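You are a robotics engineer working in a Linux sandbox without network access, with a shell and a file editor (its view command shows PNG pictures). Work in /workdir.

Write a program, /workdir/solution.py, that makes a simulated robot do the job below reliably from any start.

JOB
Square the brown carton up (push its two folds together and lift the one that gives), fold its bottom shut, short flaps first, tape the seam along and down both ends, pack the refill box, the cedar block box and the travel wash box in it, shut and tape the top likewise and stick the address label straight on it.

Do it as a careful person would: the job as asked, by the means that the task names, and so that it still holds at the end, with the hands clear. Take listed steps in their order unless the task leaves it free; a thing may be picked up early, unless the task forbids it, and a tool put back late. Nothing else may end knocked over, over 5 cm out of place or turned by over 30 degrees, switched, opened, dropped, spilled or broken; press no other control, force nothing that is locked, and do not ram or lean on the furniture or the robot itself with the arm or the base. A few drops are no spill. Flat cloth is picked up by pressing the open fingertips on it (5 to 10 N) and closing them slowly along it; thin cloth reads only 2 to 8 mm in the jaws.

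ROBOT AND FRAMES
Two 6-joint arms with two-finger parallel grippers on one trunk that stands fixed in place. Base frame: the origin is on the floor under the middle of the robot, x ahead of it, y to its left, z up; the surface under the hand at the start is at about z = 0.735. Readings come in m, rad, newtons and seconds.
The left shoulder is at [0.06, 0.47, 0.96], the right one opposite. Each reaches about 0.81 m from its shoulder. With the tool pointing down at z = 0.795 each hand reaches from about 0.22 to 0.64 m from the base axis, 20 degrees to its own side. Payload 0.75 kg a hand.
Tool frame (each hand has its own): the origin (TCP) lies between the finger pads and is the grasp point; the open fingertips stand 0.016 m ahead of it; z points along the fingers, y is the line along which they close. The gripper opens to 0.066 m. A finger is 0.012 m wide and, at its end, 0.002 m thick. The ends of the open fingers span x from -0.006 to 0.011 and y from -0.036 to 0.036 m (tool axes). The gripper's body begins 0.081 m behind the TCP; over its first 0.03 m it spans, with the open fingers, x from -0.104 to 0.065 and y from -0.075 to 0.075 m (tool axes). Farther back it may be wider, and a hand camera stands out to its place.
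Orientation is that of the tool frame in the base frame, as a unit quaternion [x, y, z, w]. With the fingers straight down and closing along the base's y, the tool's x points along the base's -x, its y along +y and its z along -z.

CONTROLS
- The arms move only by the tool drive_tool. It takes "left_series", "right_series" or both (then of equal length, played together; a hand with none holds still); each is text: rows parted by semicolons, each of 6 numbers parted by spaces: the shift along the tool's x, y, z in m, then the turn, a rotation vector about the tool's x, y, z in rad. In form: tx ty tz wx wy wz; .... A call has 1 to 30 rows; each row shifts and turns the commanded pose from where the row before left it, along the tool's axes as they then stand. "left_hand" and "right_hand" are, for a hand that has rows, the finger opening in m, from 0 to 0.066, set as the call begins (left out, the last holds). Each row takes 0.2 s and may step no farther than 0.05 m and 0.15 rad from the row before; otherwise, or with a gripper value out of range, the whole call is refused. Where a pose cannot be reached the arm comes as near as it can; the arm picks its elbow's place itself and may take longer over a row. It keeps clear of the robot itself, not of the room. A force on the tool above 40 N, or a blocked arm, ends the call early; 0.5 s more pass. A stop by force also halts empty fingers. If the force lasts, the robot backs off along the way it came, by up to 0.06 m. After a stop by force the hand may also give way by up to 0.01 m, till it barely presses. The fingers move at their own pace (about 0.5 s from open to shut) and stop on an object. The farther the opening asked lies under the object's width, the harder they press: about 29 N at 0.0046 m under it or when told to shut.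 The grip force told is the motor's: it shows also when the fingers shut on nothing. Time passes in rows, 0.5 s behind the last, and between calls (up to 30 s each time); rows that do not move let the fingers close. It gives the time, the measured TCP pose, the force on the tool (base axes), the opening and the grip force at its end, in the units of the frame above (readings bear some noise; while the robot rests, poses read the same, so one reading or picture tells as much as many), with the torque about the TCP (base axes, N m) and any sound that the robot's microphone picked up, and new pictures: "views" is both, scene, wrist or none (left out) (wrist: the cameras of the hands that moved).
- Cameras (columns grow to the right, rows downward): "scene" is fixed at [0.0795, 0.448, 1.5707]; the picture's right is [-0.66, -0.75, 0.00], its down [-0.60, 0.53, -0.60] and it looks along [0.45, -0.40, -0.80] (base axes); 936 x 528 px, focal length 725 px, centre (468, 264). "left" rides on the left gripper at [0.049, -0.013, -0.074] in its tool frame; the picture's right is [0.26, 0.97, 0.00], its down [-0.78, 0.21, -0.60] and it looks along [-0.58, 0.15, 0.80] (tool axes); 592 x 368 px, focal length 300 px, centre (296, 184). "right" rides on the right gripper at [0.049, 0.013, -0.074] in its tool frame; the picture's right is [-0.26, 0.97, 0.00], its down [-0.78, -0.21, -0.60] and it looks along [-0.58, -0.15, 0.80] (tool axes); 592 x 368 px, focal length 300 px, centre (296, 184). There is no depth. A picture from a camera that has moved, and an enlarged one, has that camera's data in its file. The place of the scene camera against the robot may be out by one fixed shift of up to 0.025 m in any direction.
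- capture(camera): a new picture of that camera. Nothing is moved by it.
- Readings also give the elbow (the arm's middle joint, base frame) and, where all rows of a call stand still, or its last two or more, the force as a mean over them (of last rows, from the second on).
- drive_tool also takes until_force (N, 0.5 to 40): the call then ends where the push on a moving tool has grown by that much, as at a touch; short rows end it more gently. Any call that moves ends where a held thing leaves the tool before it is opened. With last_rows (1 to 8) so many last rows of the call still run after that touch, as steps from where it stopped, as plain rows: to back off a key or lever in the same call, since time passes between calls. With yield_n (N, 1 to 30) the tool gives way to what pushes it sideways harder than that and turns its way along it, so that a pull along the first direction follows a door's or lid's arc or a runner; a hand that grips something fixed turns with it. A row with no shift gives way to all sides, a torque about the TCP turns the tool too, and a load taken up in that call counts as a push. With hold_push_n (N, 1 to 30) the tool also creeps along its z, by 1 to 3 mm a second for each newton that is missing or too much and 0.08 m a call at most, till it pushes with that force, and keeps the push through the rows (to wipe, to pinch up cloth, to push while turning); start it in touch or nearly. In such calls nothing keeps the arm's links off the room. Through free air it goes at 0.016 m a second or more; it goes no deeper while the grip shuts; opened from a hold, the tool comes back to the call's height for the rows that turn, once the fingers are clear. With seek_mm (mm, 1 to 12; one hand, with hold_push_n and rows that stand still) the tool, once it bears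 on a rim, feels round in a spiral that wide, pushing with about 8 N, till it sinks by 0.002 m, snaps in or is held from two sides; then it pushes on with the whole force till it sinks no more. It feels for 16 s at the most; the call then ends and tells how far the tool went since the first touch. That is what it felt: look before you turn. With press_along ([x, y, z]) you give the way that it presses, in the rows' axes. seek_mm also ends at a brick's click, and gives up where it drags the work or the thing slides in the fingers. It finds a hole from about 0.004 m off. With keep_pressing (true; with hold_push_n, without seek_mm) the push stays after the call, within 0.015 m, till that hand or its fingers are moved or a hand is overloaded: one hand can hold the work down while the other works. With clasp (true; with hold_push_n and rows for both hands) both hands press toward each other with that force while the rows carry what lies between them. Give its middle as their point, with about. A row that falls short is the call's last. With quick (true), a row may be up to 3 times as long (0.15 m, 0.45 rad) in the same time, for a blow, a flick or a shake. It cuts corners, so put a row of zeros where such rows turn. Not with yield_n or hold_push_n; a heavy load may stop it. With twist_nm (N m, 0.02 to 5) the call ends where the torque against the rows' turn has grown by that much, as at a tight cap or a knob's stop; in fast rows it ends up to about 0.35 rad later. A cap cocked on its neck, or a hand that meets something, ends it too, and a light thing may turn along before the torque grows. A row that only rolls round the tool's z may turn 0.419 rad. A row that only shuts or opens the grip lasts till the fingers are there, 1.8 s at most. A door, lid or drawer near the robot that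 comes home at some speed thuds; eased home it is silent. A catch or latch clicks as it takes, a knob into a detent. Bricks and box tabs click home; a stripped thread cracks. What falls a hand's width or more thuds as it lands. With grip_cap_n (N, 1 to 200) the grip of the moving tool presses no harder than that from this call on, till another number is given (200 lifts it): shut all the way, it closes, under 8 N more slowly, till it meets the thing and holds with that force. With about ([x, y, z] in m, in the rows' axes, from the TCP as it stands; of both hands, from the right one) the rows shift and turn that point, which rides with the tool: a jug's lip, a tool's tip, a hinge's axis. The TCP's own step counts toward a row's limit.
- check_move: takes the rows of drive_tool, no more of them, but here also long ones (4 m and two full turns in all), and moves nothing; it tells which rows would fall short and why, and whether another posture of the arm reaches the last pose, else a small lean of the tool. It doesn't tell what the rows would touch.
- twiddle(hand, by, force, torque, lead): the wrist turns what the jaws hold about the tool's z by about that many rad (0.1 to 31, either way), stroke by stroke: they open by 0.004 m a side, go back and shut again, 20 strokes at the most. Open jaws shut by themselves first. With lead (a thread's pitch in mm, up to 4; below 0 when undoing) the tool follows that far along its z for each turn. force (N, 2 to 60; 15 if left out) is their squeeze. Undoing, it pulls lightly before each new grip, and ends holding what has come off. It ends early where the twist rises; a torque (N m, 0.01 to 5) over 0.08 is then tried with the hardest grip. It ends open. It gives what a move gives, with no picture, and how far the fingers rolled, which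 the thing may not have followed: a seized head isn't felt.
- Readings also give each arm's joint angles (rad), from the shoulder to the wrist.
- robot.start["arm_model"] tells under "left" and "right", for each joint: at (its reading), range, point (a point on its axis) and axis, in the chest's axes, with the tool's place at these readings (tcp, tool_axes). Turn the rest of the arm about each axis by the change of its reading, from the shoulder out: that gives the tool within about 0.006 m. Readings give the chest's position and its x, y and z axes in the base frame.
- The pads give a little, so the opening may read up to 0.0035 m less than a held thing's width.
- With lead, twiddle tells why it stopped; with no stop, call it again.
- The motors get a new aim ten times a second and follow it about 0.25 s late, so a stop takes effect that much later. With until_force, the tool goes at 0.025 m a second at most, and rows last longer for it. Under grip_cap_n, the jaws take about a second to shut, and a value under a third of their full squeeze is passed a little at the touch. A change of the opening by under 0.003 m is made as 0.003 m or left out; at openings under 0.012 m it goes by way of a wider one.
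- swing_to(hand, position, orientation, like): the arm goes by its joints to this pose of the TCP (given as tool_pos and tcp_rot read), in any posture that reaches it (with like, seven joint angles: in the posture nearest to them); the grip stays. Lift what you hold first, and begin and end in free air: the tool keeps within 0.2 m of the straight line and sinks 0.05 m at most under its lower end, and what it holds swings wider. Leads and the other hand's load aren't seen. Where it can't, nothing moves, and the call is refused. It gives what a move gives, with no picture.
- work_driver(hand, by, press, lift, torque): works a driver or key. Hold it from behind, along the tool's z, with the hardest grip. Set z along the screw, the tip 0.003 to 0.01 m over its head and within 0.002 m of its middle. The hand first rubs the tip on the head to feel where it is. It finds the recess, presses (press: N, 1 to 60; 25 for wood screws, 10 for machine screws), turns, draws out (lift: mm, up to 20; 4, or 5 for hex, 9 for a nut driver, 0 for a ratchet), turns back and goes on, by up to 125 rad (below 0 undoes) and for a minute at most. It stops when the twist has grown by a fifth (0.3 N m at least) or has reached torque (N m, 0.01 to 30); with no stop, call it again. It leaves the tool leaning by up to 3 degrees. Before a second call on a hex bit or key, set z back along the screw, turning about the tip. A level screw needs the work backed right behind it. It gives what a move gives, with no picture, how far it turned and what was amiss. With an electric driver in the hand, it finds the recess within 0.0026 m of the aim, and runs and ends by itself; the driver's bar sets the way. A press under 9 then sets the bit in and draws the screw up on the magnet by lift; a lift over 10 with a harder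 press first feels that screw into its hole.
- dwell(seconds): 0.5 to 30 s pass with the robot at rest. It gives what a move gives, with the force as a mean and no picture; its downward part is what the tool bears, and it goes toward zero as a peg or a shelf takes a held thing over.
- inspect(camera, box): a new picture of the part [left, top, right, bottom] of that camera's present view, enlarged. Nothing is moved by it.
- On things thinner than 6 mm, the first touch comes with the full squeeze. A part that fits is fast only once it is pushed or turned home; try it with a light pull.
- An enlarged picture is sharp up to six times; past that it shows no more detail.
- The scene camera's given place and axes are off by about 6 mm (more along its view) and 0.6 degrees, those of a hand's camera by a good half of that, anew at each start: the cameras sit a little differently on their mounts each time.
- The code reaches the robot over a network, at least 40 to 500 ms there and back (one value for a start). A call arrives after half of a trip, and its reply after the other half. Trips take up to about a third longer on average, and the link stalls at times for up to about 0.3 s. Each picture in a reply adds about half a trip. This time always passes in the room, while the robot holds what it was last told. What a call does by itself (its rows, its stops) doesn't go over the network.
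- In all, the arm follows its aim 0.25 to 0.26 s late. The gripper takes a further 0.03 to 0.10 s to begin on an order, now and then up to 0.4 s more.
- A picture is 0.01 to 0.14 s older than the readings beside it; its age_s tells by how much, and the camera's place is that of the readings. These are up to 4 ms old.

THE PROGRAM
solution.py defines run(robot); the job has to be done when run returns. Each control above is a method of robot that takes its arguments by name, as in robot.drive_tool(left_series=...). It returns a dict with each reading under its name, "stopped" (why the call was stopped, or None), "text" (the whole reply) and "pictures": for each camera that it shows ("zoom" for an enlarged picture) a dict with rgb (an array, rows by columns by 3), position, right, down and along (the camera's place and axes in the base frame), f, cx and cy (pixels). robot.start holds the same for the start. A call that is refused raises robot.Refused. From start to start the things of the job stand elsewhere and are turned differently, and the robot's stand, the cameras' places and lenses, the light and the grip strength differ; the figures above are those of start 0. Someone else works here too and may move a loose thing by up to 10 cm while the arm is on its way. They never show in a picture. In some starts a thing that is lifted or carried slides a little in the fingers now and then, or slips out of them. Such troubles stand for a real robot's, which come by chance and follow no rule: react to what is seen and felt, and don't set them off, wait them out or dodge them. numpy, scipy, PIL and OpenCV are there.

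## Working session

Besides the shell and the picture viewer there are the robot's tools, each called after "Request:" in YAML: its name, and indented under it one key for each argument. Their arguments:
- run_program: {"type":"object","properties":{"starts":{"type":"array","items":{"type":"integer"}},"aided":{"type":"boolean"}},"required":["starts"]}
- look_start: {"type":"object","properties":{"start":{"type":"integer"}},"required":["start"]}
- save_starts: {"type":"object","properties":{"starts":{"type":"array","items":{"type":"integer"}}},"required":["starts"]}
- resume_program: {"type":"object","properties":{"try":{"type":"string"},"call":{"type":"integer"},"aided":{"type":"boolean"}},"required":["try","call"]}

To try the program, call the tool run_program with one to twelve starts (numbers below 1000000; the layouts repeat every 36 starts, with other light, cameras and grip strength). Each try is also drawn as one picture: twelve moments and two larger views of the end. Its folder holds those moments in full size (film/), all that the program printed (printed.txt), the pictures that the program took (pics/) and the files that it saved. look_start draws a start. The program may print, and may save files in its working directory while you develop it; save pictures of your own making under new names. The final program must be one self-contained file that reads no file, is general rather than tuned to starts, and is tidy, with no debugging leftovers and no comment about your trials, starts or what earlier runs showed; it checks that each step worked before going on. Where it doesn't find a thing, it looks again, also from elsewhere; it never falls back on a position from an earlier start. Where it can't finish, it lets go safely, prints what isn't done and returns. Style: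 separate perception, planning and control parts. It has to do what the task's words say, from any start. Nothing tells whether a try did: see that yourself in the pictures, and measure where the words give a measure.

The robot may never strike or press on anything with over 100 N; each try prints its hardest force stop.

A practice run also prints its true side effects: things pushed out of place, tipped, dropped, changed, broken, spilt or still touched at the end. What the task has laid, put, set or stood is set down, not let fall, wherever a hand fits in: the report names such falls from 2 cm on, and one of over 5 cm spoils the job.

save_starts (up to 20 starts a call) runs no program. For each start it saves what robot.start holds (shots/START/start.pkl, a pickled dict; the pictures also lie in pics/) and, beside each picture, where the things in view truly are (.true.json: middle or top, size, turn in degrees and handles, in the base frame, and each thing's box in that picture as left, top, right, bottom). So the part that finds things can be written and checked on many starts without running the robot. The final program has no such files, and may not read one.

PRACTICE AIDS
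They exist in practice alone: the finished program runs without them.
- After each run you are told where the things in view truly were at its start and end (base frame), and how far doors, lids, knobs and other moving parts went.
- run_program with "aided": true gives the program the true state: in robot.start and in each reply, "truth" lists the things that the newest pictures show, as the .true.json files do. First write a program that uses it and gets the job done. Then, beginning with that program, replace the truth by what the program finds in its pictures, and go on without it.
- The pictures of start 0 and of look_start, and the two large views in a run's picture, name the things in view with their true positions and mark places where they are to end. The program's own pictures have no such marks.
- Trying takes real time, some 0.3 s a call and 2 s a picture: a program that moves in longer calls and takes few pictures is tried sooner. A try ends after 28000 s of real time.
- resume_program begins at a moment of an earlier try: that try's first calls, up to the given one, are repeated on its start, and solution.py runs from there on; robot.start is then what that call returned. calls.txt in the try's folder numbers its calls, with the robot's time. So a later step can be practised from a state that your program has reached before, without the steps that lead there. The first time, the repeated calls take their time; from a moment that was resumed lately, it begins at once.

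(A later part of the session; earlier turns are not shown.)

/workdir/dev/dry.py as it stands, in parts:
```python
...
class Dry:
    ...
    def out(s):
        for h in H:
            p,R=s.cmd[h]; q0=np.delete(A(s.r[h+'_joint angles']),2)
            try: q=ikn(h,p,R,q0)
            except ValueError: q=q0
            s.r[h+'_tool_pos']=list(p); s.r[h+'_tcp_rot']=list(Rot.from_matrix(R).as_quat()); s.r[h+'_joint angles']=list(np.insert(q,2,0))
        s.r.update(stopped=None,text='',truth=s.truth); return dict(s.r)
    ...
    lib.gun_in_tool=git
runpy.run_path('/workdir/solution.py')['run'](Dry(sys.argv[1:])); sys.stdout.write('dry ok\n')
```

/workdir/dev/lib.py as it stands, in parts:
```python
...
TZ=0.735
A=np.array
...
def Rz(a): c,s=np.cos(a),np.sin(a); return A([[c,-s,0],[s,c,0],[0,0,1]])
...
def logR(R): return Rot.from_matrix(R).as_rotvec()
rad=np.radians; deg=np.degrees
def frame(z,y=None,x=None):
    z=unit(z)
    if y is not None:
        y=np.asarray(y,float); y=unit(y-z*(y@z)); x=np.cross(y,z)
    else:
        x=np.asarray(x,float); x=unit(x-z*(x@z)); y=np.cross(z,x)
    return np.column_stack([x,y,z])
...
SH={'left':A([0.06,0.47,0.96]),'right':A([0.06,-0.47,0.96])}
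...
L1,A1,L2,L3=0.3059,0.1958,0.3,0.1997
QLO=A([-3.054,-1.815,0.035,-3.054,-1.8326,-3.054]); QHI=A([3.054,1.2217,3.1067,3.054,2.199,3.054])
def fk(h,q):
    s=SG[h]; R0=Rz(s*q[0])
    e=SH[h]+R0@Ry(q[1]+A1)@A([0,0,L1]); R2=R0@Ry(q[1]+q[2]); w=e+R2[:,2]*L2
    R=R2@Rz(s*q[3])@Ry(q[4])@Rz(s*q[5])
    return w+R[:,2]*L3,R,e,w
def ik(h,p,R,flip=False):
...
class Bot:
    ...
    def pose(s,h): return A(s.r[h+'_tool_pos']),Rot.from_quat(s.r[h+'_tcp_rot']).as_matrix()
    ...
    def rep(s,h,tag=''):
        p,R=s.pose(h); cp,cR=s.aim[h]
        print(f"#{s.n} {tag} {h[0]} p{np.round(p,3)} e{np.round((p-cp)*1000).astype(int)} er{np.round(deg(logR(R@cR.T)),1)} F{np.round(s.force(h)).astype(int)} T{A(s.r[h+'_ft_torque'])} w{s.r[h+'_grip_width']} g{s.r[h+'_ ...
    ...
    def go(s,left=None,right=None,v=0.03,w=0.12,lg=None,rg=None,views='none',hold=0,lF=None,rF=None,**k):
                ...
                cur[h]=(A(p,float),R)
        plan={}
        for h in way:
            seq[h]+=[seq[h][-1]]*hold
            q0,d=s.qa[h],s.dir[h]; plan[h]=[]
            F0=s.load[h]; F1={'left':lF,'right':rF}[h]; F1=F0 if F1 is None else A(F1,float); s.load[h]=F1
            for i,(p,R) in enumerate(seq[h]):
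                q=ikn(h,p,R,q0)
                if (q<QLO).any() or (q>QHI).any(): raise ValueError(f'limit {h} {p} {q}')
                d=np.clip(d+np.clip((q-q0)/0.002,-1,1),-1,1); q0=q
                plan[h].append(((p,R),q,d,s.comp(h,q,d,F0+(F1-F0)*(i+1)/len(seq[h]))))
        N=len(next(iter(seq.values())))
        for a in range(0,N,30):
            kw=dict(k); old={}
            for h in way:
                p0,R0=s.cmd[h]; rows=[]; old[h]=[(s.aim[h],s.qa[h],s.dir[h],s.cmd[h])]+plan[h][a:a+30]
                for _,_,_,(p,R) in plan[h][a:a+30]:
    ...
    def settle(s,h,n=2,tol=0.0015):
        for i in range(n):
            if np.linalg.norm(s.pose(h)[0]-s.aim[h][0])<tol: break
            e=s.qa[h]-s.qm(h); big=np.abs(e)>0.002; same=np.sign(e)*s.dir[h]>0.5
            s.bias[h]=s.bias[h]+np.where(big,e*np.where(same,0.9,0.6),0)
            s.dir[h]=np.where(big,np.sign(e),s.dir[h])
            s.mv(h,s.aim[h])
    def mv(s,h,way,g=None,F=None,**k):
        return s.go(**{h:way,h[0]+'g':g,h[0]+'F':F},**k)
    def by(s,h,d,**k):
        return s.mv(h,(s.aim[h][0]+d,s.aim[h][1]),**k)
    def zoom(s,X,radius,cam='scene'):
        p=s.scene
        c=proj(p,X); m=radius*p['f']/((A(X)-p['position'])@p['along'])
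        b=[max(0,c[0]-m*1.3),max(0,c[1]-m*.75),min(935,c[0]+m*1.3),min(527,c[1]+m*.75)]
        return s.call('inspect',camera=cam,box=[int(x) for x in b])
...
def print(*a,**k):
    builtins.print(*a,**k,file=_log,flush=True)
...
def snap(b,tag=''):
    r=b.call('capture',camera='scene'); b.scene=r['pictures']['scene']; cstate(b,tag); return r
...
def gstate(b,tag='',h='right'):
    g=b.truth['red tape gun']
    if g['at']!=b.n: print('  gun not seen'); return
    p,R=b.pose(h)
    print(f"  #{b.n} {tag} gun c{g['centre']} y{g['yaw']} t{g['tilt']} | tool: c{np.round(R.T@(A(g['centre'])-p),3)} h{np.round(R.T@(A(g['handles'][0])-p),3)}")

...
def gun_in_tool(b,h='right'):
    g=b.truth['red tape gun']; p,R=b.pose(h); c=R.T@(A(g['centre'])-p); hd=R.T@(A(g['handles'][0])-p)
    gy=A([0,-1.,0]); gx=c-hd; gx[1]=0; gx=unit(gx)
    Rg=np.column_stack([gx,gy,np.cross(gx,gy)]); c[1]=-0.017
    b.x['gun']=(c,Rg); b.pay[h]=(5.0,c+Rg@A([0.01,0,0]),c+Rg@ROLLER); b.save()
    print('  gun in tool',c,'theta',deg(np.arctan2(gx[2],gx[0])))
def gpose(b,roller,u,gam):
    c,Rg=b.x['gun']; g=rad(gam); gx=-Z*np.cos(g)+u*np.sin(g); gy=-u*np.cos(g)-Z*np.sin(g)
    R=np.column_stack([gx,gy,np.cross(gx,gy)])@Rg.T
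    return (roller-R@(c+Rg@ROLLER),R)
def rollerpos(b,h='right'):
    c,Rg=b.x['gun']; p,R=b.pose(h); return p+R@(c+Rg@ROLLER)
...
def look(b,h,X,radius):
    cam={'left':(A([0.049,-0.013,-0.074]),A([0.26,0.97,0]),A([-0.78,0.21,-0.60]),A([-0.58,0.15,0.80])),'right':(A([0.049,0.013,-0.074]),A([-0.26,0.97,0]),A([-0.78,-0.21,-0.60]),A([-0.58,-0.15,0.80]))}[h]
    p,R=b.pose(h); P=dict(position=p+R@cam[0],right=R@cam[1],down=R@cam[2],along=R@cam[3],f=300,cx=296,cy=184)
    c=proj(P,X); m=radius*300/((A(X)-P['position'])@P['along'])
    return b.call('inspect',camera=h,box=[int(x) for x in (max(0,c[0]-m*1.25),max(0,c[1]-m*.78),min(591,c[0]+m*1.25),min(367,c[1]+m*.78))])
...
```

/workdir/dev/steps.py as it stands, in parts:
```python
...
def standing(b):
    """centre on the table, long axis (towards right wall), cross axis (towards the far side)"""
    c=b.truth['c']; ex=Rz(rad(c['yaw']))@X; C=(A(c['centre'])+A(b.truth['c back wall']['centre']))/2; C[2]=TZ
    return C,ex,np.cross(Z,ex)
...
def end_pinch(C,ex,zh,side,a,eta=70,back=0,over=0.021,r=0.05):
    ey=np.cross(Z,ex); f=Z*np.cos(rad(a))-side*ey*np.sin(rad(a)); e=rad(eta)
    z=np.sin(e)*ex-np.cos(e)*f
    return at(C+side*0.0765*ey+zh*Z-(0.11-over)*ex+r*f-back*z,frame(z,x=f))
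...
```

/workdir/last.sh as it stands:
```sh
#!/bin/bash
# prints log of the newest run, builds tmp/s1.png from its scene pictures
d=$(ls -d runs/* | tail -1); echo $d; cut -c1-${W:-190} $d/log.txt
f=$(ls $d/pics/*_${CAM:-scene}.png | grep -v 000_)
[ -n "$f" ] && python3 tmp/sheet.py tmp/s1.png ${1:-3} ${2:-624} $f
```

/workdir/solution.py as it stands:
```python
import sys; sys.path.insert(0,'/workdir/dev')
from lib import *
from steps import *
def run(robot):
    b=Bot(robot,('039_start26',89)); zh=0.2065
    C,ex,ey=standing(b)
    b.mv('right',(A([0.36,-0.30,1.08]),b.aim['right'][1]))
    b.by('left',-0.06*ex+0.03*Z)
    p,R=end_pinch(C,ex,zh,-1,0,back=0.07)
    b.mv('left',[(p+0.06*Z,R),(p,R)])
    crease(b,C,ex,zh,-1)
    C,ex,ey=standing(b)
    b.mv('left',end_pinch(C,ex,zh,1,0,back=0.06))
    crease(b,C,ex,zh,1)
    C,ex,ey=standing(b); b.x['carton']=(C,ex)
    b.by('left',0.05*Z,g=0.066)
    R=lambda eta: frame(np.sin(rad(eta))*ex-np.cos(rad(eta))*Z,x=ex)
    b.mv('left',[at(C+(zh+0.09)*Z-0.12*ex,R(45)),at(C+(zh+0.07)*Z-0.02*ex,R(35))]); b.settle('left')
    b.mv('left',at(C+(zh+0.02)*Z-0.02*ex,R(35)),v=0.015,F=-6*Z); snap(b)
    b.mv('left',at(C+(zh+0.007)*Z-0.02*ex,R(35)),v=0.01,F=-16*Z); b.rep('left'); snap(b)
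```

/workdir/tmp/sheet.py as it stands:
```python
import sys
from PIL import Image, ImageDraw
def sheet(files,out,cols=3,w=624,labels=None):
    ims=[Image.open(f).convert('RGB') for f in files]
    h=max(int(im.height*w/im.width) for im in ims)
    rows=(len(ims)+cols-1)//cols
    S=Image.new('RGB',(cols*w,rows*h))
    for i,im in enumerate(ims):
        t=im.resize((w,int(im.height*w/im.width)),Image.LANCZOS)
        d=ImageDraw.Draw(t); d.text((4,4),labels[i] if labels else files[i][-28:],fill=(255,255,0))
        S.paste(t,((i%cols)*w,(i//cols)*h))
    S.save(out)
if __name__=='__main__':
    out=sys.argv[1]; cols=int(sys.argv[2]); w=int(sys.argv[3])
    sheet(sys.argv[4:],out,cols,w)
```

```bash
cd /workdir && cat >> dev/lib.py <<'E'
def jpath(b,h,way,flip=False):
    q0=b.qa[h]; out=[]
    for p,R in ([way] if isinstance(way,tuple) else way):
        q=ik(h,A(p,float),R,flip)
        if q is None or (q<QLO).any() or (q>QHI).any(): raise ValueError(f'jm {h} {p} {q}')
        n=max(1,int(np.ceil(np.abs(q-q0).max()/0.01))); last=fk(h,q0)[:2]; ql=q0
        for j in range(1,n+1):
            qq=q0+(q-q0)*j/n; c=fk(h,qq)[:2]
            if j==n or np.linalg.norm(c[0]-last[0])>0.026 or np.linalg.norm(logR(last[1].T@c[1]))>0.095 or np.abs(qq-ql).max()>0.12: out.append(c); last=c; ql=qq
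        q0=q
    return out
def jm(b,h,way,g=None,flip=False,**k): return b.mv(h,jpath(b,h,way,flip),g=g,v=0.04,w=0.13,**k)
E
python3 - <<'E'
s=open('/workdir/dev/lib.py').read()
s=s.replace("""                if (q<QLO).any() or (q>QHI).any(): raise ValueError(f'limit {h} {p} {q}')""","""                if (q<QLO).any() or (q>QHI).any() or np.abs(q-q0).max()>0.6: raise ValueError(f'limit {h} {p} {q} {q0}')""")
open('/workdir/dev/lib.py','w').write(s)
s=open('/workdir/solution.py').read()
s=s.replace("b.mv('left',[(p+0.06*Z,R),(p,R)])","jm(b,'left',[(p+0.14*Z,R),(p,R)])").replace("b.by('left',-0.06*ex+0.03*Z)","b.by('left',-0.06*ex+0.08*Z)")
s=s.replace("b.mv('left',end_pinch(C,ex,zh,1,0,back=0.06))","jm(b,'left',end_pinch(C,ex,zh,1,0,back=0.07))")
open('/workdir/solution.py','w').write(s)
E
python3 dev/dry.py 039_start26 89
```

```text
dry ok
```

Request:
resume_program:
  try: "039_start26"
  call: 89
  aided: true

```text
start 26: the program ran to its end; ended at 180 s after 40 calls; force stops 0; side effects: parcel back bottom is still touched; parcel front bottom is still touched; picture: runs/041_start26/film.png
truly, at the start (base frame, m): brown carton middle [0.435, 0.12, 0.737], turned -90.0 degrees; refill box middle [0.344, 0.383, 0.755], turned -164.0 degrees; brown carton inside top [0.375, 0.12, 0.813], turned -90.0 degrees; cedar block box middle [0.652, 0.31, 0.75], turned 152.0 degrees; travel wash box middle [0.649, 0.154, 0.752], turned -96.0 degrees; address label middle [0.565, -0.275, 0.81], turned -90.0 degrees; brown carton back bottom flap middle [0.331, -0.03, 0.746], turned to 0.0 degrees (shut 90.0, open 0.0); brown carton back wall middle [0.435, -0.03, 0.746], turned to 178.0 degrees (shut 90.0, open 0.0); brown carton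 front bottom flap middle [0.331, 0.12, 0.737], turned to 0.0 degrees (shut 90.0, open 0.0); brown carton left bottom flap middle [0.335, 0.155, 0.743], turned to 0.0 degrees (shut 90.0, open 0.0); brown carton back top flap middle [0.539, -0.03, 0.746], turned to 0.0 degrees (shut 90.0, open 0.0); brown carton left wall middle [0.435, 0.155, 0.743], turned to 2.0 degrees (shut 90.0, open 0.0); red tape gun middle [0.383, -0.316, 0.764], turned -70.0 degrees; brown carton left top flap middle [0.535, 0.155, 0.743], turned to 0.0 degrees (shut 90.0, open 0.0); brown carton front top flap middle [0.539, 0.12, 0.737], turned to 0.0 degrees (shut 90.0, open 0.0); label feeder middle [0.591, -0.275, 0.772], turned -90.0 degrees
truly, at the end (base frame, m): brown carton middle [0.315, -0.102, 0.876], turned -36.0 degrees; refill box middle [0.344, 0.383, 0.755], turned -164.0 degrees; cedar block box middle [0.652, 0.31, 0.75], turned 152.0 degrees; travel wash box middle [0.649, 0.154, 0.752], turned -96.0 degrees; address label middle [0.565, -0.275, 0.81], turned -90.0 degrees; brown carton back bottom flap middle [0.388, -0.012, 0.943], turned to 88.3 degrees (shut 90.0, open 0.0); brown carton front bottom flap middle [0.337, -0.071, 0.942], turned to 90.4 degrees (shut 90.0, open 0.0); brown carton left bottom flap middle [0.302, 0.0, 0.937], turned to 91.9 degrees (shut 90.0, open 0.0); brown carton right bottom flap middle [0.423, -0.083, 0.938], turned to 90.9 degrees (shut 90.0, open 0.0); brown carton back wall middle [0.41, 0.019, 0.876], turned to 92.6 degrees (shut 90.0, open 0.0); brown carton left wall middle [0.272, 0.024, 0.876], turned to 87.4 degrees (shut 90.0, open 0.0); brown carton right wall middle [0.453, -0.107, 0.876], turned to 87.4 degrees (shut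 90.0, open 0.0); brown carton back top flap middle [0.409, 0.018, 0.773], turned to 1.9 degrees (shut 90.0, open 0.0); brown carton left top flap middle [0.272, 0.024, 0.777], turned to 0.0 degrees (shut 90.0, open 0.0); brown carton front top flap middle [0.315, -0.102, 0.773], turned to -0.5 degrees (shut 90.0, open 0.0); brown carton right top flap middle [0.453, -0.107, 0.777], turned to -0.0 degrees (shut 90.0, open 0.0)
truly, parts that move: brown carton back bottom flap turns from 90 (shut) to 0 (open) degrees: 0 at the start, -1.5 to 88.3 on the way, 88.3 at the end; brown carton back wall turns from 90 (shut) to 0 (open) degrees: 178 at the start, 90.9 to 178 on the way, 92.6 at the end; brown carton front bottom flap turns from 90 (shut) to 0 (open) degrees: 0 at the start, -1.5 to 90.4 on the way, 90.4 at the end; brown carton left bottom flap turns from 90 (shut) to 0 (open) degrees: 0 at the start, 0 to 92.1 on the way, 91.9 at the end; brown carton back top flap turns from 90 (shut) to 0 (open) degrees: 0 at the start, -0.2 to 1.9 on the way, 1.9 at the end; brown carton left wall turns from 90 (shut) to 0 (open) degrees: 2 at the start, 2 to 89.1 on the way, 87.4 at the end; brown carton left top flap turns from 90 (shut) to 0 (open) degrees: 0 at the start, 0 to 0 on the way, 0 at the end; brown carton front top flap turns from 90 (shut) to 0 (open) degrees: 0 at the start, -0.5 to 1.1 on the way, -0.5 at the end
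```

```bash
cd /workdir && ./last.sh
```

```text
runs/041_start26
  #98  C[0.313, -0.103, 0.876] y-36.0 t90 bbf=-1.5 bw=91.9 ftf=1.0 lbf=92.0 lw=88.1 rbf=91.0 rw=88.1
#99  l p[ 0.253 -0.015  0.992] e[ 2 -2  8] er[-0.5 -0.6 -0.2] F[ 1 -3  1] T[ 0.37 -0.16  0.  ] w0.003 g24 
  #100  C[0.313, -0.104, 0.879] y-36.0 t91 bbf=-1.5 bw=91.4 fbf=35.2 lbf=92.0 lw=88.6 rbf=91.0 rw=88.6
#101  l p[0.267 0.    0.958] e[ 5 -2  3] er[ 0.1 -0.7  0.1] F[ 0 -1  4] T[ 0.26 -0.08  0.09] w0.0026 g25 
  #102  C[0.312, -0.107, 0.876] y-37.0 t90 bbf=-1.5 bw=90.9 fbf=74.0 lbf=92.0 lw=89.1 rbf=90.9 rw=89.1
  #106  C[0.312, -0.105, 0.876] y-36.0 t90 bbf=-1.5 btf=0.4 bw=92.4 fbf=39.2 lbf=91.9 lw=87.6 rbf=90.9 rw=87.6
  #113  C[0.311, -0.106, 0.876] y-36.0 t90 btf=0.4 bw=92.6 fbf=39.2 lbf=91.9 lw=87.4 rbf=90.9 rw=87.4
#114  l p[0.301 0.048 0.991] e[ 1 -1  7] er[-1.5  0.3  0.2] F[0 3 2] T[-0.35  0.15 -0.16] w0.003 g24 
  #115  C[0.312, -0.108, 0.876] y-36.0 t89 bbf=34.2 btf=0.4 bw=92.6 fbf=39.2 lbf=91.9 lw=87.4 rbf=90.9 rw=87.4
#116  l p[0.29  0.034 0.961] e[ 0 -1  6] er[-1.2  0.4 -0.2] F[-1  3  2] T[-0.19  0.29 -0.02] w0.0029 g25 
  #117  C[0.313, -0.106, 0.877] y-36.0 t89 bbf=71.4 btf=0.4 bw=92.6 fbf=39.2 lbf=91.9 lw=87.4 rbf=90.9 rw=87.4
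  #121  C[0.314, -0.103, 0.876] y-36.0 t90 bbf=37.6 btf=0.4 bw=92.6 fbf=39.1 lbf=91.9 lw=87.4 rbf=90.9 rw=87.4
  #127  C[0.313, -0.104, 0.876] y-36.0 t90 bbf=63.6 bw=92.6 fbf=67.8 lbf=91.9 lw=87.4 rbf=90.9 rw=87.4
#128  l p[ 0.343 -0.024  0.961] e[5 2 0] er[ 0.4 -0.3 -0. ] F[ 4 -5 15] T[ 0.03 -0.1   0.04] w0.0649 g0 
  #129  C[0.315, -0.102, 0.876] y-36.0 t90 bbf=88.3 btf=1.9 bw=92.6 fbf=90.4 lbf=91.9 lw=87.4 rbf=90.9 rw=87.4
```

View /workdir/tmp/s1.png

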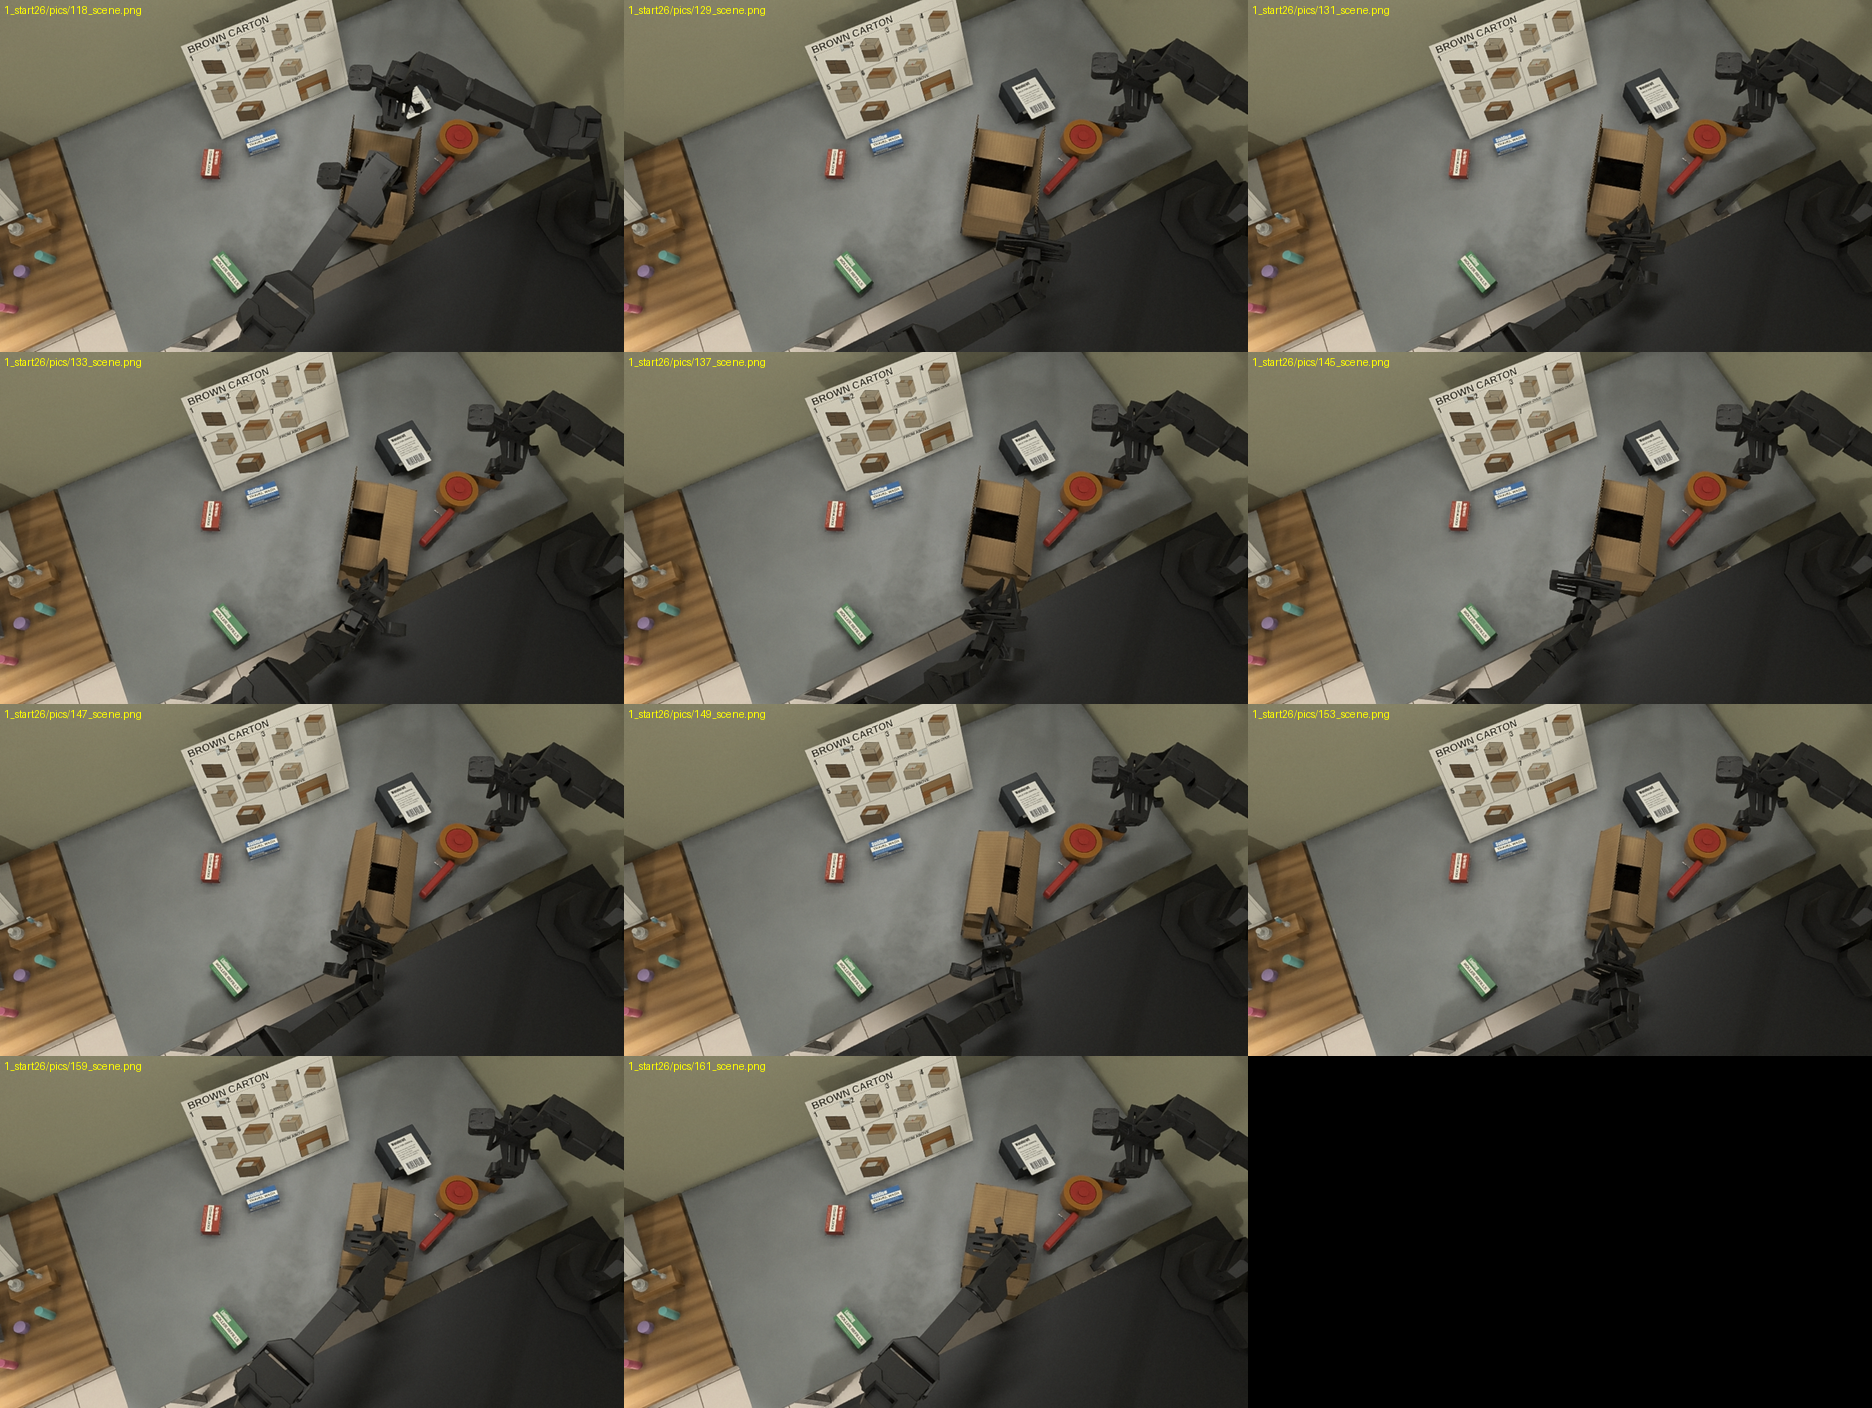

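```bash
cd /workdir
cat runs/041_start26/calls.txt | tail -5
```

```text
125 176.4 s drive_tool
126 178.0 s drive_tool
127 178.2 s capture
128 179.4 s drive_tool
129 179.6 s capture
```

```bash
cd /workdir && cat > solution.py <<'E'
import sys; sys.path.insert(0,'/workdir/dev')
from lib import *
from steps import *
def run(robot):
    b=Bot(robot,('041_start26',129)); zt=0.2095
    C,ex,ey=standing(b); u=-ex
    g=b.truth['red tape gun']; c=A(g['centre']); gx=Rz(rad(g['yaw']))@X; gy=np.cross(Z,gx); th=35
    z=-Z*np.cos(rad(th))+gx*np.sin(rad(th)); R=frame(z,x=gx); p=c-0.058*gx-0.017*gy+0.008*z
    print('left',b.pose('left')[0],'grip',p)
    jm(b,'right',(p+0.2*Z,R)); snap(b)
    b.mv('right',(p+0.09*Z,R)); b.settle('right'); snap(b)
    b.mv('right',(p,R),g=0.055,v=0.02); b.settle('right')
    b.mv('right',(p,R),g=0.0,hold=5); b.x['pick']=(p,R)
    b.pay['right']=(5.0,R.T@(c+0.01*gx-p),np.zeros(3))
    b.mv('right',[(p+0.04*Z,R),(p+0.3*Z-0.05*Y,R)],v=0.02,hold=5,views='scene'); b.rep('right'); gstate(b); gun_in_tool(b); snap(b)
E
G=1 python3 dev/dry.py 041_start26 129
cat > tmp/t1.py <<'E'
import sys; sys.path.insert(0,'/workdir/dev')
from lib import *
class B: x={}
b=B(); t=rad(47.6); gx=A([np.cos(t),0,np.sin(t)]); gy=A([0,-1.,0]); Rg=np.column_stack([gx,gy,np.cross(gx,gy)]); c=A([0.0436,-0.017,0.0351]); b.x['gun']=(c,Rg)
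C=A([0.362,-0.041,TZ]); ex=Rz(rad(-36))@X; u=-ex; zt=0.2095
for s,z,gs in ((0.135,zt-0.055,(0,10,20,30,45)),(0.12,zt+0.012,(-20,0,20,30)),(0.0,zt+0.012,(-45,-20,0,20,30)),(-0.12,zt+0.012,(-70,-45,-20,0,20)),(-0.127,zt-0.055,(-80,-60,-45,-20,0))):
    for g in gs:
        p,R=gpose(b,C+s*ex+z*Z,u,g); q=ik('right',p,R)
        print(s,round(z,3),g,p,None if q is None else np.round(deg(q)),round(np.linalg.norm(p-R[:,2]*L3-SH['right']),3), 'wrist',p-R[:,2]*L3)
E
python3 tmp/t1.py
```

```text
dry ok
0.135 0.154 0 [ 0.5037 -0.1334  1.0863] [ 32.  14.  77.  19.  51. -29.] 0.51 wrist [ 0.4246 -0.2424  1.2338]
0.135 0.154 10 [ 0.531  -0.1532  1.0774] [ 25.  19.  71.  31.  58. -34.] 0.526 wrist [ 0.4725 -0.2772  1.2227]
0.135 0.154 20 [ 0.5565 -0.1718  1.0628] [ 19.  26.  64.  41.  66. -36.] 0.542 wrist [ 0.5182 -0.3104  1.2014]
0.135 0.154 30 [ 0.5797 -0.1886  1.043 ] [ 14.  34.  57.  48.  73. -36.] 0.558 wrist [ 0.5602 -0.3409  1.1707]
0.135 0.154 45 [ 0.6083 -0.2094  1.0046] [  9.  47.  45.  59.  83. -32.] 0.58 wrist [ 0.6135 -0.3796  1.1089]
0.12 0.222 -20 [ 0.4355 -0.0838  1.1531] [ 50.   8.  73. -15.  54.  -8.] 0.519 wrist [ 0.3155 -0.1631  1.2917]
0.12 0.222 0 [ 0.4916 -0.1246  1.1533] [ 34.  14.  63.  15.  63. -22.] 0.544 wrist [ 0.4125 -0.2336  1.3008]
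0.12 0.222 20 [ 0.5444 -0.163   1.1298] [ 21.  26.  52.  37.  74. -27.] 0.568 wrist [ 0.5061 -0.3016  1.2684]
0.12 0.222 30 [ 0.5675 -0.1798  1.11  ] [ 16.  33.  46.  46.  80. -26.] 0.578 wrist [ 0.548  -0.3321  1.2377]
0.0 0.222 -45 [0.2739 0.0336 1.1197] [ 84.  20.  69. -56.  71.  21.] 0.529 wrist [ 0.1104 -0.0141  1.224 ]
0.0 0.222 -20 [ 0.3384 -0.0133  1.1531] [ 67.  10.  70. -27.  61.  10.] 0.527 wrist [ 0.2184 -0.0926  1.2917]
0.0 0.222 0 [ 0.3945 -0.0541  1.1533] [50.  9. 71.  3. 58. -4.] 0.525 wrist [ 0.3154 -0.163   1.3008]
0.0 0.222 20 [ 0.4473 -0.0924  1.1298] [ 34.  13.  72.  32.  61. -19.] 0.523 wrist [ 0.409  -0.231   1.2684]
0.0 0.222 30 [ 0.4704 -0.1093  1.11  ] [ 28.  17.  72.  44.  65. -24.] 0.523 wrist [ 0.451  -0.2615  1.2377]
-0.12 0.222 -70 [0.1297 0.1383 1.0558] None 0.611 wrist [-0.0615  0.1108  1.1062]
-0.12 0.222 -45 [0.1768 0.1041 1.1197] [ 95.  40.  37. -57.  88.  17.] 0.591 wrist [0.0133 0.0565 1.224 ]
-0.12 0.222 -20 [0.2413 0.0572 1.1531] [ 82.  20.  56. -35.  73.  21.] 0.561 wrist [ 0.1214 -0.0221  1.2917]
-0.12 0.222 0 [0.2974 0.0164 1.1533] [ 67.  11.  68. -10.  60.  15.] 0.533 wrist [ 0.2183 -0.0925  1.3008]
-0.12 0.222 20 [ 0.3502 -0.0219  1.1298] [51.  8. 79. 21. 52. -2.] 0.504 wrist [ 0.3119 -0.1605  1.2684]
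-0.127 0.154 -80 [0.1122 0.151  0.9572] None 0.615 wrist [-0.0844  0.1274  0.9828]
-0.127 0.154 -60 [0.1401 0.1307 1.0174] [100.  53.  37. -68.  90.  21.] 0.591 wrist [-0.0423  0.0969  1.0911]
-0.127 0.154 -45 [0.1711 0.1082 1.0527] [ 96.  38.  52. -58.  81.  29.] 0.568 wrist [0.0076 0.0606 1.157 ]
-0.127 0.154 -20 [0.2357 0.0613 1.0861] [ 83.  19.  70. -38.  62.  31.] 0.527 wrist [ 0.1157 -0.018   1.2247]
-0.127 0.154 0 [0.2918 0.0206 1.0863] [ 68.  10.  82. -13.  47.  20.] 0.494 wrist [ 0.2126 -0.0884  1.2338]
```

Request:
resume_program:
  try: "041_start26"
  call: 129
  aided: true

```text
start 26: the program ran to its end; ended at 197 s after 11 calls; force stops 0; side effects: parcel back bottom is still touched; parcel front bottom is still touched; parcel gun is still touched; picture: runs/042_start26/film.png
truly, at the start (base frame, m): brown carton middle [0.435, 0.12, 0.737], turned -90.0 degrees; refill box middle [0.344, 0.383, 0.755], turned -164.0 degrees; brown carton inside top [0.375, 0.12, 0.813], turned -90.0 degrees; cedar block box middle [0.652, 0.31, 0.75], turned 152.0 degrees; travel wash box middle [0.649, 0.154, 0.752], turned -96.0 degrees; address label middle [0.565, -0.275, 0.81], turned -90.0 degrees; brown carton back bottom flap middle [0.331, -0.03, 0.746], turned to 0.0 degrees (shut 90.0, open 0.0); brown carton back wall middle [0.435, -0.03, 0.746], turned to 178.0 degrees (shut 90.0, open 0.0); brown carton front bottom flap middle [0.331, 0.12, 0.737], turned to 0.0 degrees (shut 90.0, open 0.0); brown carton left bottom flap middle [0.335, 0.155, 0.743], turned to 0.0 degrees (shut 90.0, open 0.0); brown carton back top flap middle [0.539, -0.03, 0.746], turned to 0.0 degrees (shut 90.0, open 0.0); brown carton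 left wall middle [0.435, 0.155, 0.743], turned to 2.0 degrees (shut 90.0, open 0.0); red tape gun middle [0.383, -0.316, 0.764], turned -70.0 degrees; brown carton left top flap middle [0.535, 0.155, 0.743], turned to 0.0 degrees (shut 90.0, open 0.0); brown carton front top flap middle [0.539, 0.12, 0.737], turned to 0.0 degrees (shut 90.0, open 0.0); label feeder middle [0.591, -0.275, 0.772], turned -90.0 degrees
truly, at the end (base frame, m): brown carton middle [0.315, -0.101, 0.876], turned -36.0 degrees; refill box middle [0.344, 0.383, 0.755], turned -164.0 degrees; cedar block box middle [0.652, 0.31, 0.75], turned 152.0 degrees; travel wash box middle [0.649, 0.154, 0.752], turned -96.0 degrees; address label middle [0.565, -0.275, 0.81], turned -90.0 degrees; brown carton back bottom flap middle [0.388, -0.012, 0.943], turned to 88.6 degrees (shut 90.0, open 0.0); brown carton front bottom flap middle [0.337, -0.07, 0.942], turned to 90.4 degrees (shut 90.0, open 0.0); brown carton left bottom flap middle [0.302, 0.001, 0.937], turned to 91.9 degrees (shut 90.0, open 0.0); red tape gun middle [0.38, -0.369, 1.055], turned -68.0 degrees; brown carton right bottom flap middle [0.423, -0.083, 0.938], turned to 90.9 degrees (shut 90.0, open 0.0); brown carton back wall middle [0.41, 0.019, 0.876], turned to 92.6 degrees (shut 90.0, open 0.0); brown carton left wall middle [0.272, 0.024, 0.876], turned to 87.4 degrees (shut 90.0, open 0.0); brown carton right wall middle [0.453, -0.106, 0.876], turned to 87.4 degrees (shut 90.0, open 0.0); brown carton back top flap middle [0.409, 0.018, 0.773], turned to 2.3 degrees (shut 90.0, open 0.0); brown carton left top flap middle [0.272, 0.024, 0.777], turned to 0.0 degrees (shut 90.0, open 0.0); brown carton front top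 flap middle [0.315, -0.102, 0.773], turned to -0.8 degrees (shut 90.0, open 0.0)
truly, parts that move: brown carton back bottom flap turns from 90 (shut) to 0 (open) degrees: 0 at the start, -1.5 to 88.6 on the way, 88.6 at the end; brown carton back wall turns from 90 (shut) to 0 (open) degrees: 178 at the start, 90.9 to 178 on the way, 92.6 at the end; brown carton front bottom flap turns from 90 (shut) to 0 (open) degrees: 0 at the start, -1.5 to 90.4 on the way, 90.4 at the end; brown carton left bottom flap turns from 90 (shut) to 0 (open) degrees: 0 at the start, 0 to 92.1 on the way, 91.9 at the end; brown carton back top flap turns from 90 (shut) to 0 (open) degrees: 0 at the start, -0.2 to 2.3 on the way, 2.3 at the end; brown carton left wall turns from 90 (shut) to 0 (open) degrees: 2 at the start, 2 to 89.1 on the way, 87.4 at the end; brown carton left top flap turns from 90 (shut) to 0 (open) degrees: 0 at the start, 0 to 0 on the way, 0 at the end; brown carton front top flap turns from 90 (shut) to 0 (open) degrees: 0 at the start, -0.8 to 1.6 on the way, -0.8 at the end
```

```bash
cd /workdir && ./last.sh 2 936; tail -3 $(ls -d runs/* | tail -1)/calls.txt
```

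```text
runs/042_start26
left [ 0.3428 -0.0235  0.9603] grip [ 0.3488 -0.2716  0.7574]
  #131  C[0.315, -0.102, 0.876] y-36.0 t90 bbf=88.5 btf=2.0 bw=92.6 fbf=90.4 lbf=91.9 lw=87.4 rbf=90.9 rw=87.4
  #135  C[0.315, -0.102, 0.876] y-36.0 t90 bbf=88.5 btf=2.1 bw=92.6 fbf=90.4 lbf=91.9 lw=87.4 rbf=90.9 rw=87.4
#139  r p[ 0.344 -0.321  1.055] e[-5  1 -2] er[ 0.4 -0.2 -0.5] F[ 0  0 -7] T[ 0.42  0.18 -0.01] w0.0217 g25 
  #139  gun c[0.38, -0.369, 1.055] y-68.0 t12 | tool: c[ 0.047 -0.018  0.033] h[-0.017  0.004 -0.035]
  gun in tool [ 0.0469 -0.017   0.0327] theta 46.625859355923346
  #140  C[0.315, -0.101, 0.876] y-36.0 t90 bbf=88.6 btf=2.3 bw=92.6 fbf=90.4 lbf=91.9 lw=87.4 rbf=90.9 rw=87.4
138 191.4 s drive_tool
139 196.3 s drive_tool
140 196.6 s capture
```

View /workdir/tmp/s1.png

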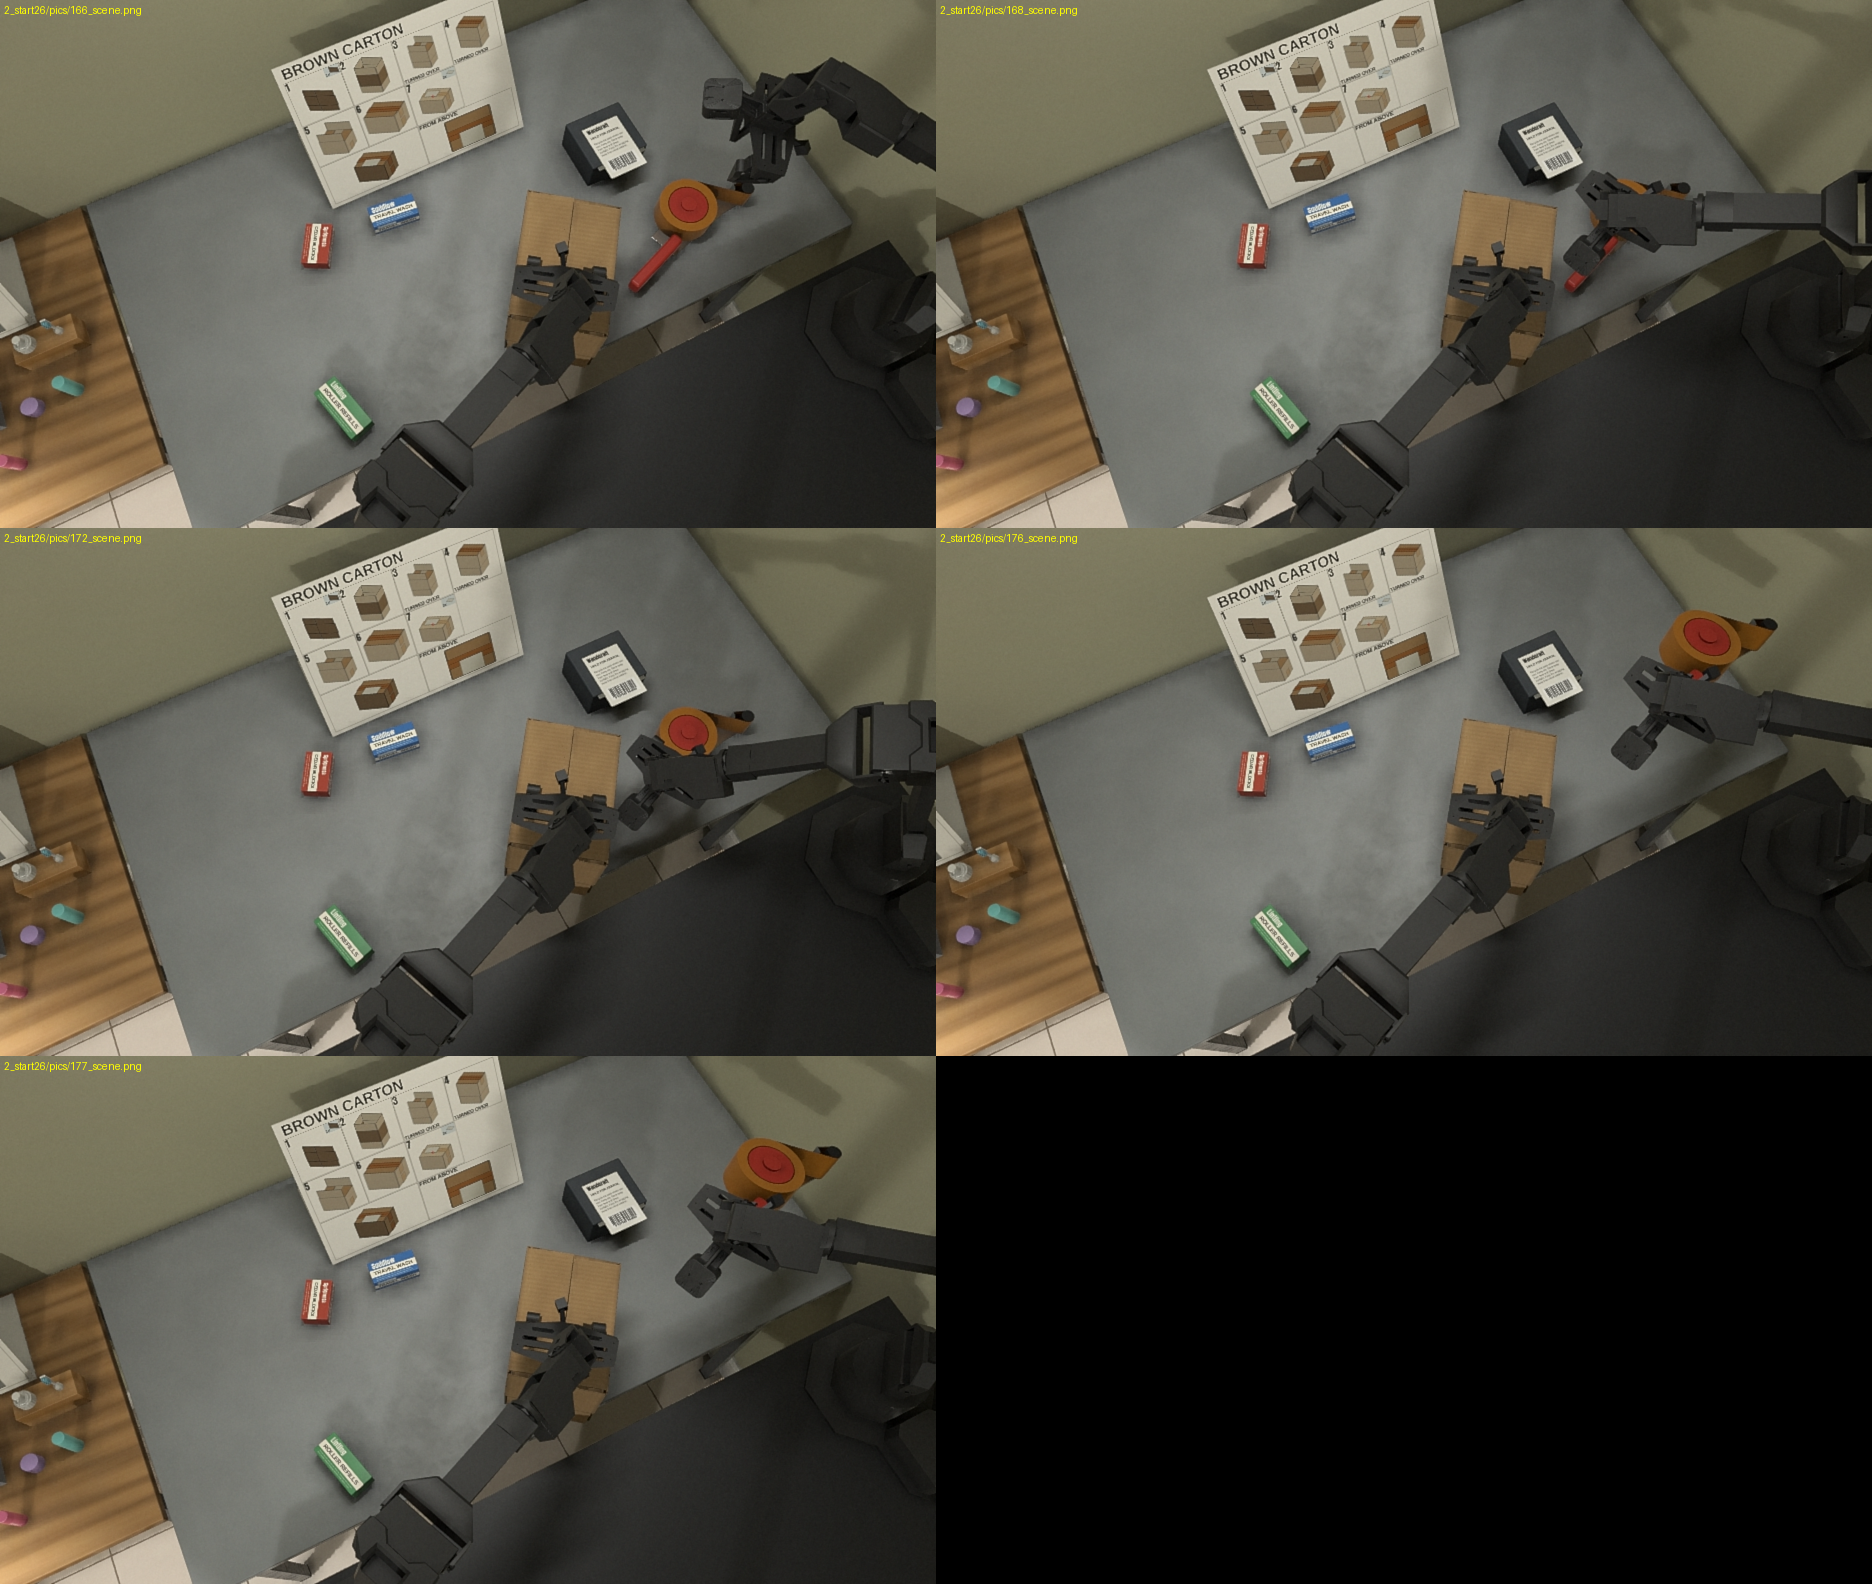

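```bash
cd /workdir && cat > solution.py <<'E'
import sys; sys.path.insert(0,'/workdir/dev')
from lib import *
from steps import *
def run(robot):
    b=Bot(robot,('042_start26',140)); zt=0.2095
    C,ex,ey=standing(b); u=-ex
    G=lambda s,z,g: gpose(b,C+s*ex+(zt+z)*Z,u,g)
    def rp(tag=''):
        b.rep('right',tag); r=rollerpos(b)-C; print('   roller',np.round([r@ex,r@ey,r[2]-zt],4))
    jm(b,'right',G(0.17,0.08,25)); snap(b); gstate(b); gun_in_tool(b)
    b.mv('right',G(0.145,-0.055,25),v=0.02); b.settle('right'); rp(); b.zoom(C+0.12*ex+zt*Z,0.15); gstate(b)
    b.mv('right',G(0.125,-0.055,25),v=0.008,F=3*u,hold=3); rp(); snap(b); gstate(b)
    b.mv('right',G(0.125,-0.005,25),v=0.006); rp(); b.zoom(C+0.12*ex+zt*Z,0.15); gstate(b)
    b.mv('right',[G(0.113+0.012*np.cos(rad(a)),0.012*np.sin(rad(a)),25) for a in (0,30,60,90)],v=0.004,F=-5*Z+1*u); rp(); snap(b)
    b.mv('right',G(0.06,0.012,25),v=0.006,F=-6*Z); rp(); b.zoom(C+0.12*ex+zt*Z,0.15); gstate(b)
    look(b,'left',C+0.09*ex+zt*Z,0.07); look(b,'right',C+0.09*ex+zt*Z,0.1)
E
python3 dev/dry.py 042_start26 140
```

```text
Traceback (most recent call last):
  File "/workdir/dev/dry.py", line 44, in <module>
    runpy.run_path('/workdir/solution.py')['run'](Dry(sys.argv[1:])); sys.stdout.write('dry ok\n')
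    ~~~~~~~~~~~~~~~~~~~~~~~~~~~~~~~~~~~~~~~~~~~~~^^^^^^^^^^^^^^^^^^^
  File "/workdir/solution.py", line 10, in run
    jm(b,'right',G(0.17,0.08,25)); snap(b); gstate(b); gun_in_tool(b)
    ~~^^^^^^^^^^^^^^^^^^^^^^^^^^^
  File "/workdir/dev/lib.py", line 244, in jm
    def jm(b,h,way,g=None,flip=False,**k): return b.mv(h,jpath(b,h,way,flip),g=g,v=0.04,w=0.13,**k)
                                                         ~~~~~^^^^^^^^^^^^^^
  File "/workdir/dev/lib.py", line 237, in jpath
    if q is None or (q<QLO).any() or (q>QHI).any(): raise ValueError(f'jm {h} {p} {q}')
                                                    ^^^^^^^^^^^^^^^^^^^^^^^^^^^^^^^^^^^
ValueError: jm right [ 0.5993 -0.1987  1.1891] None
```

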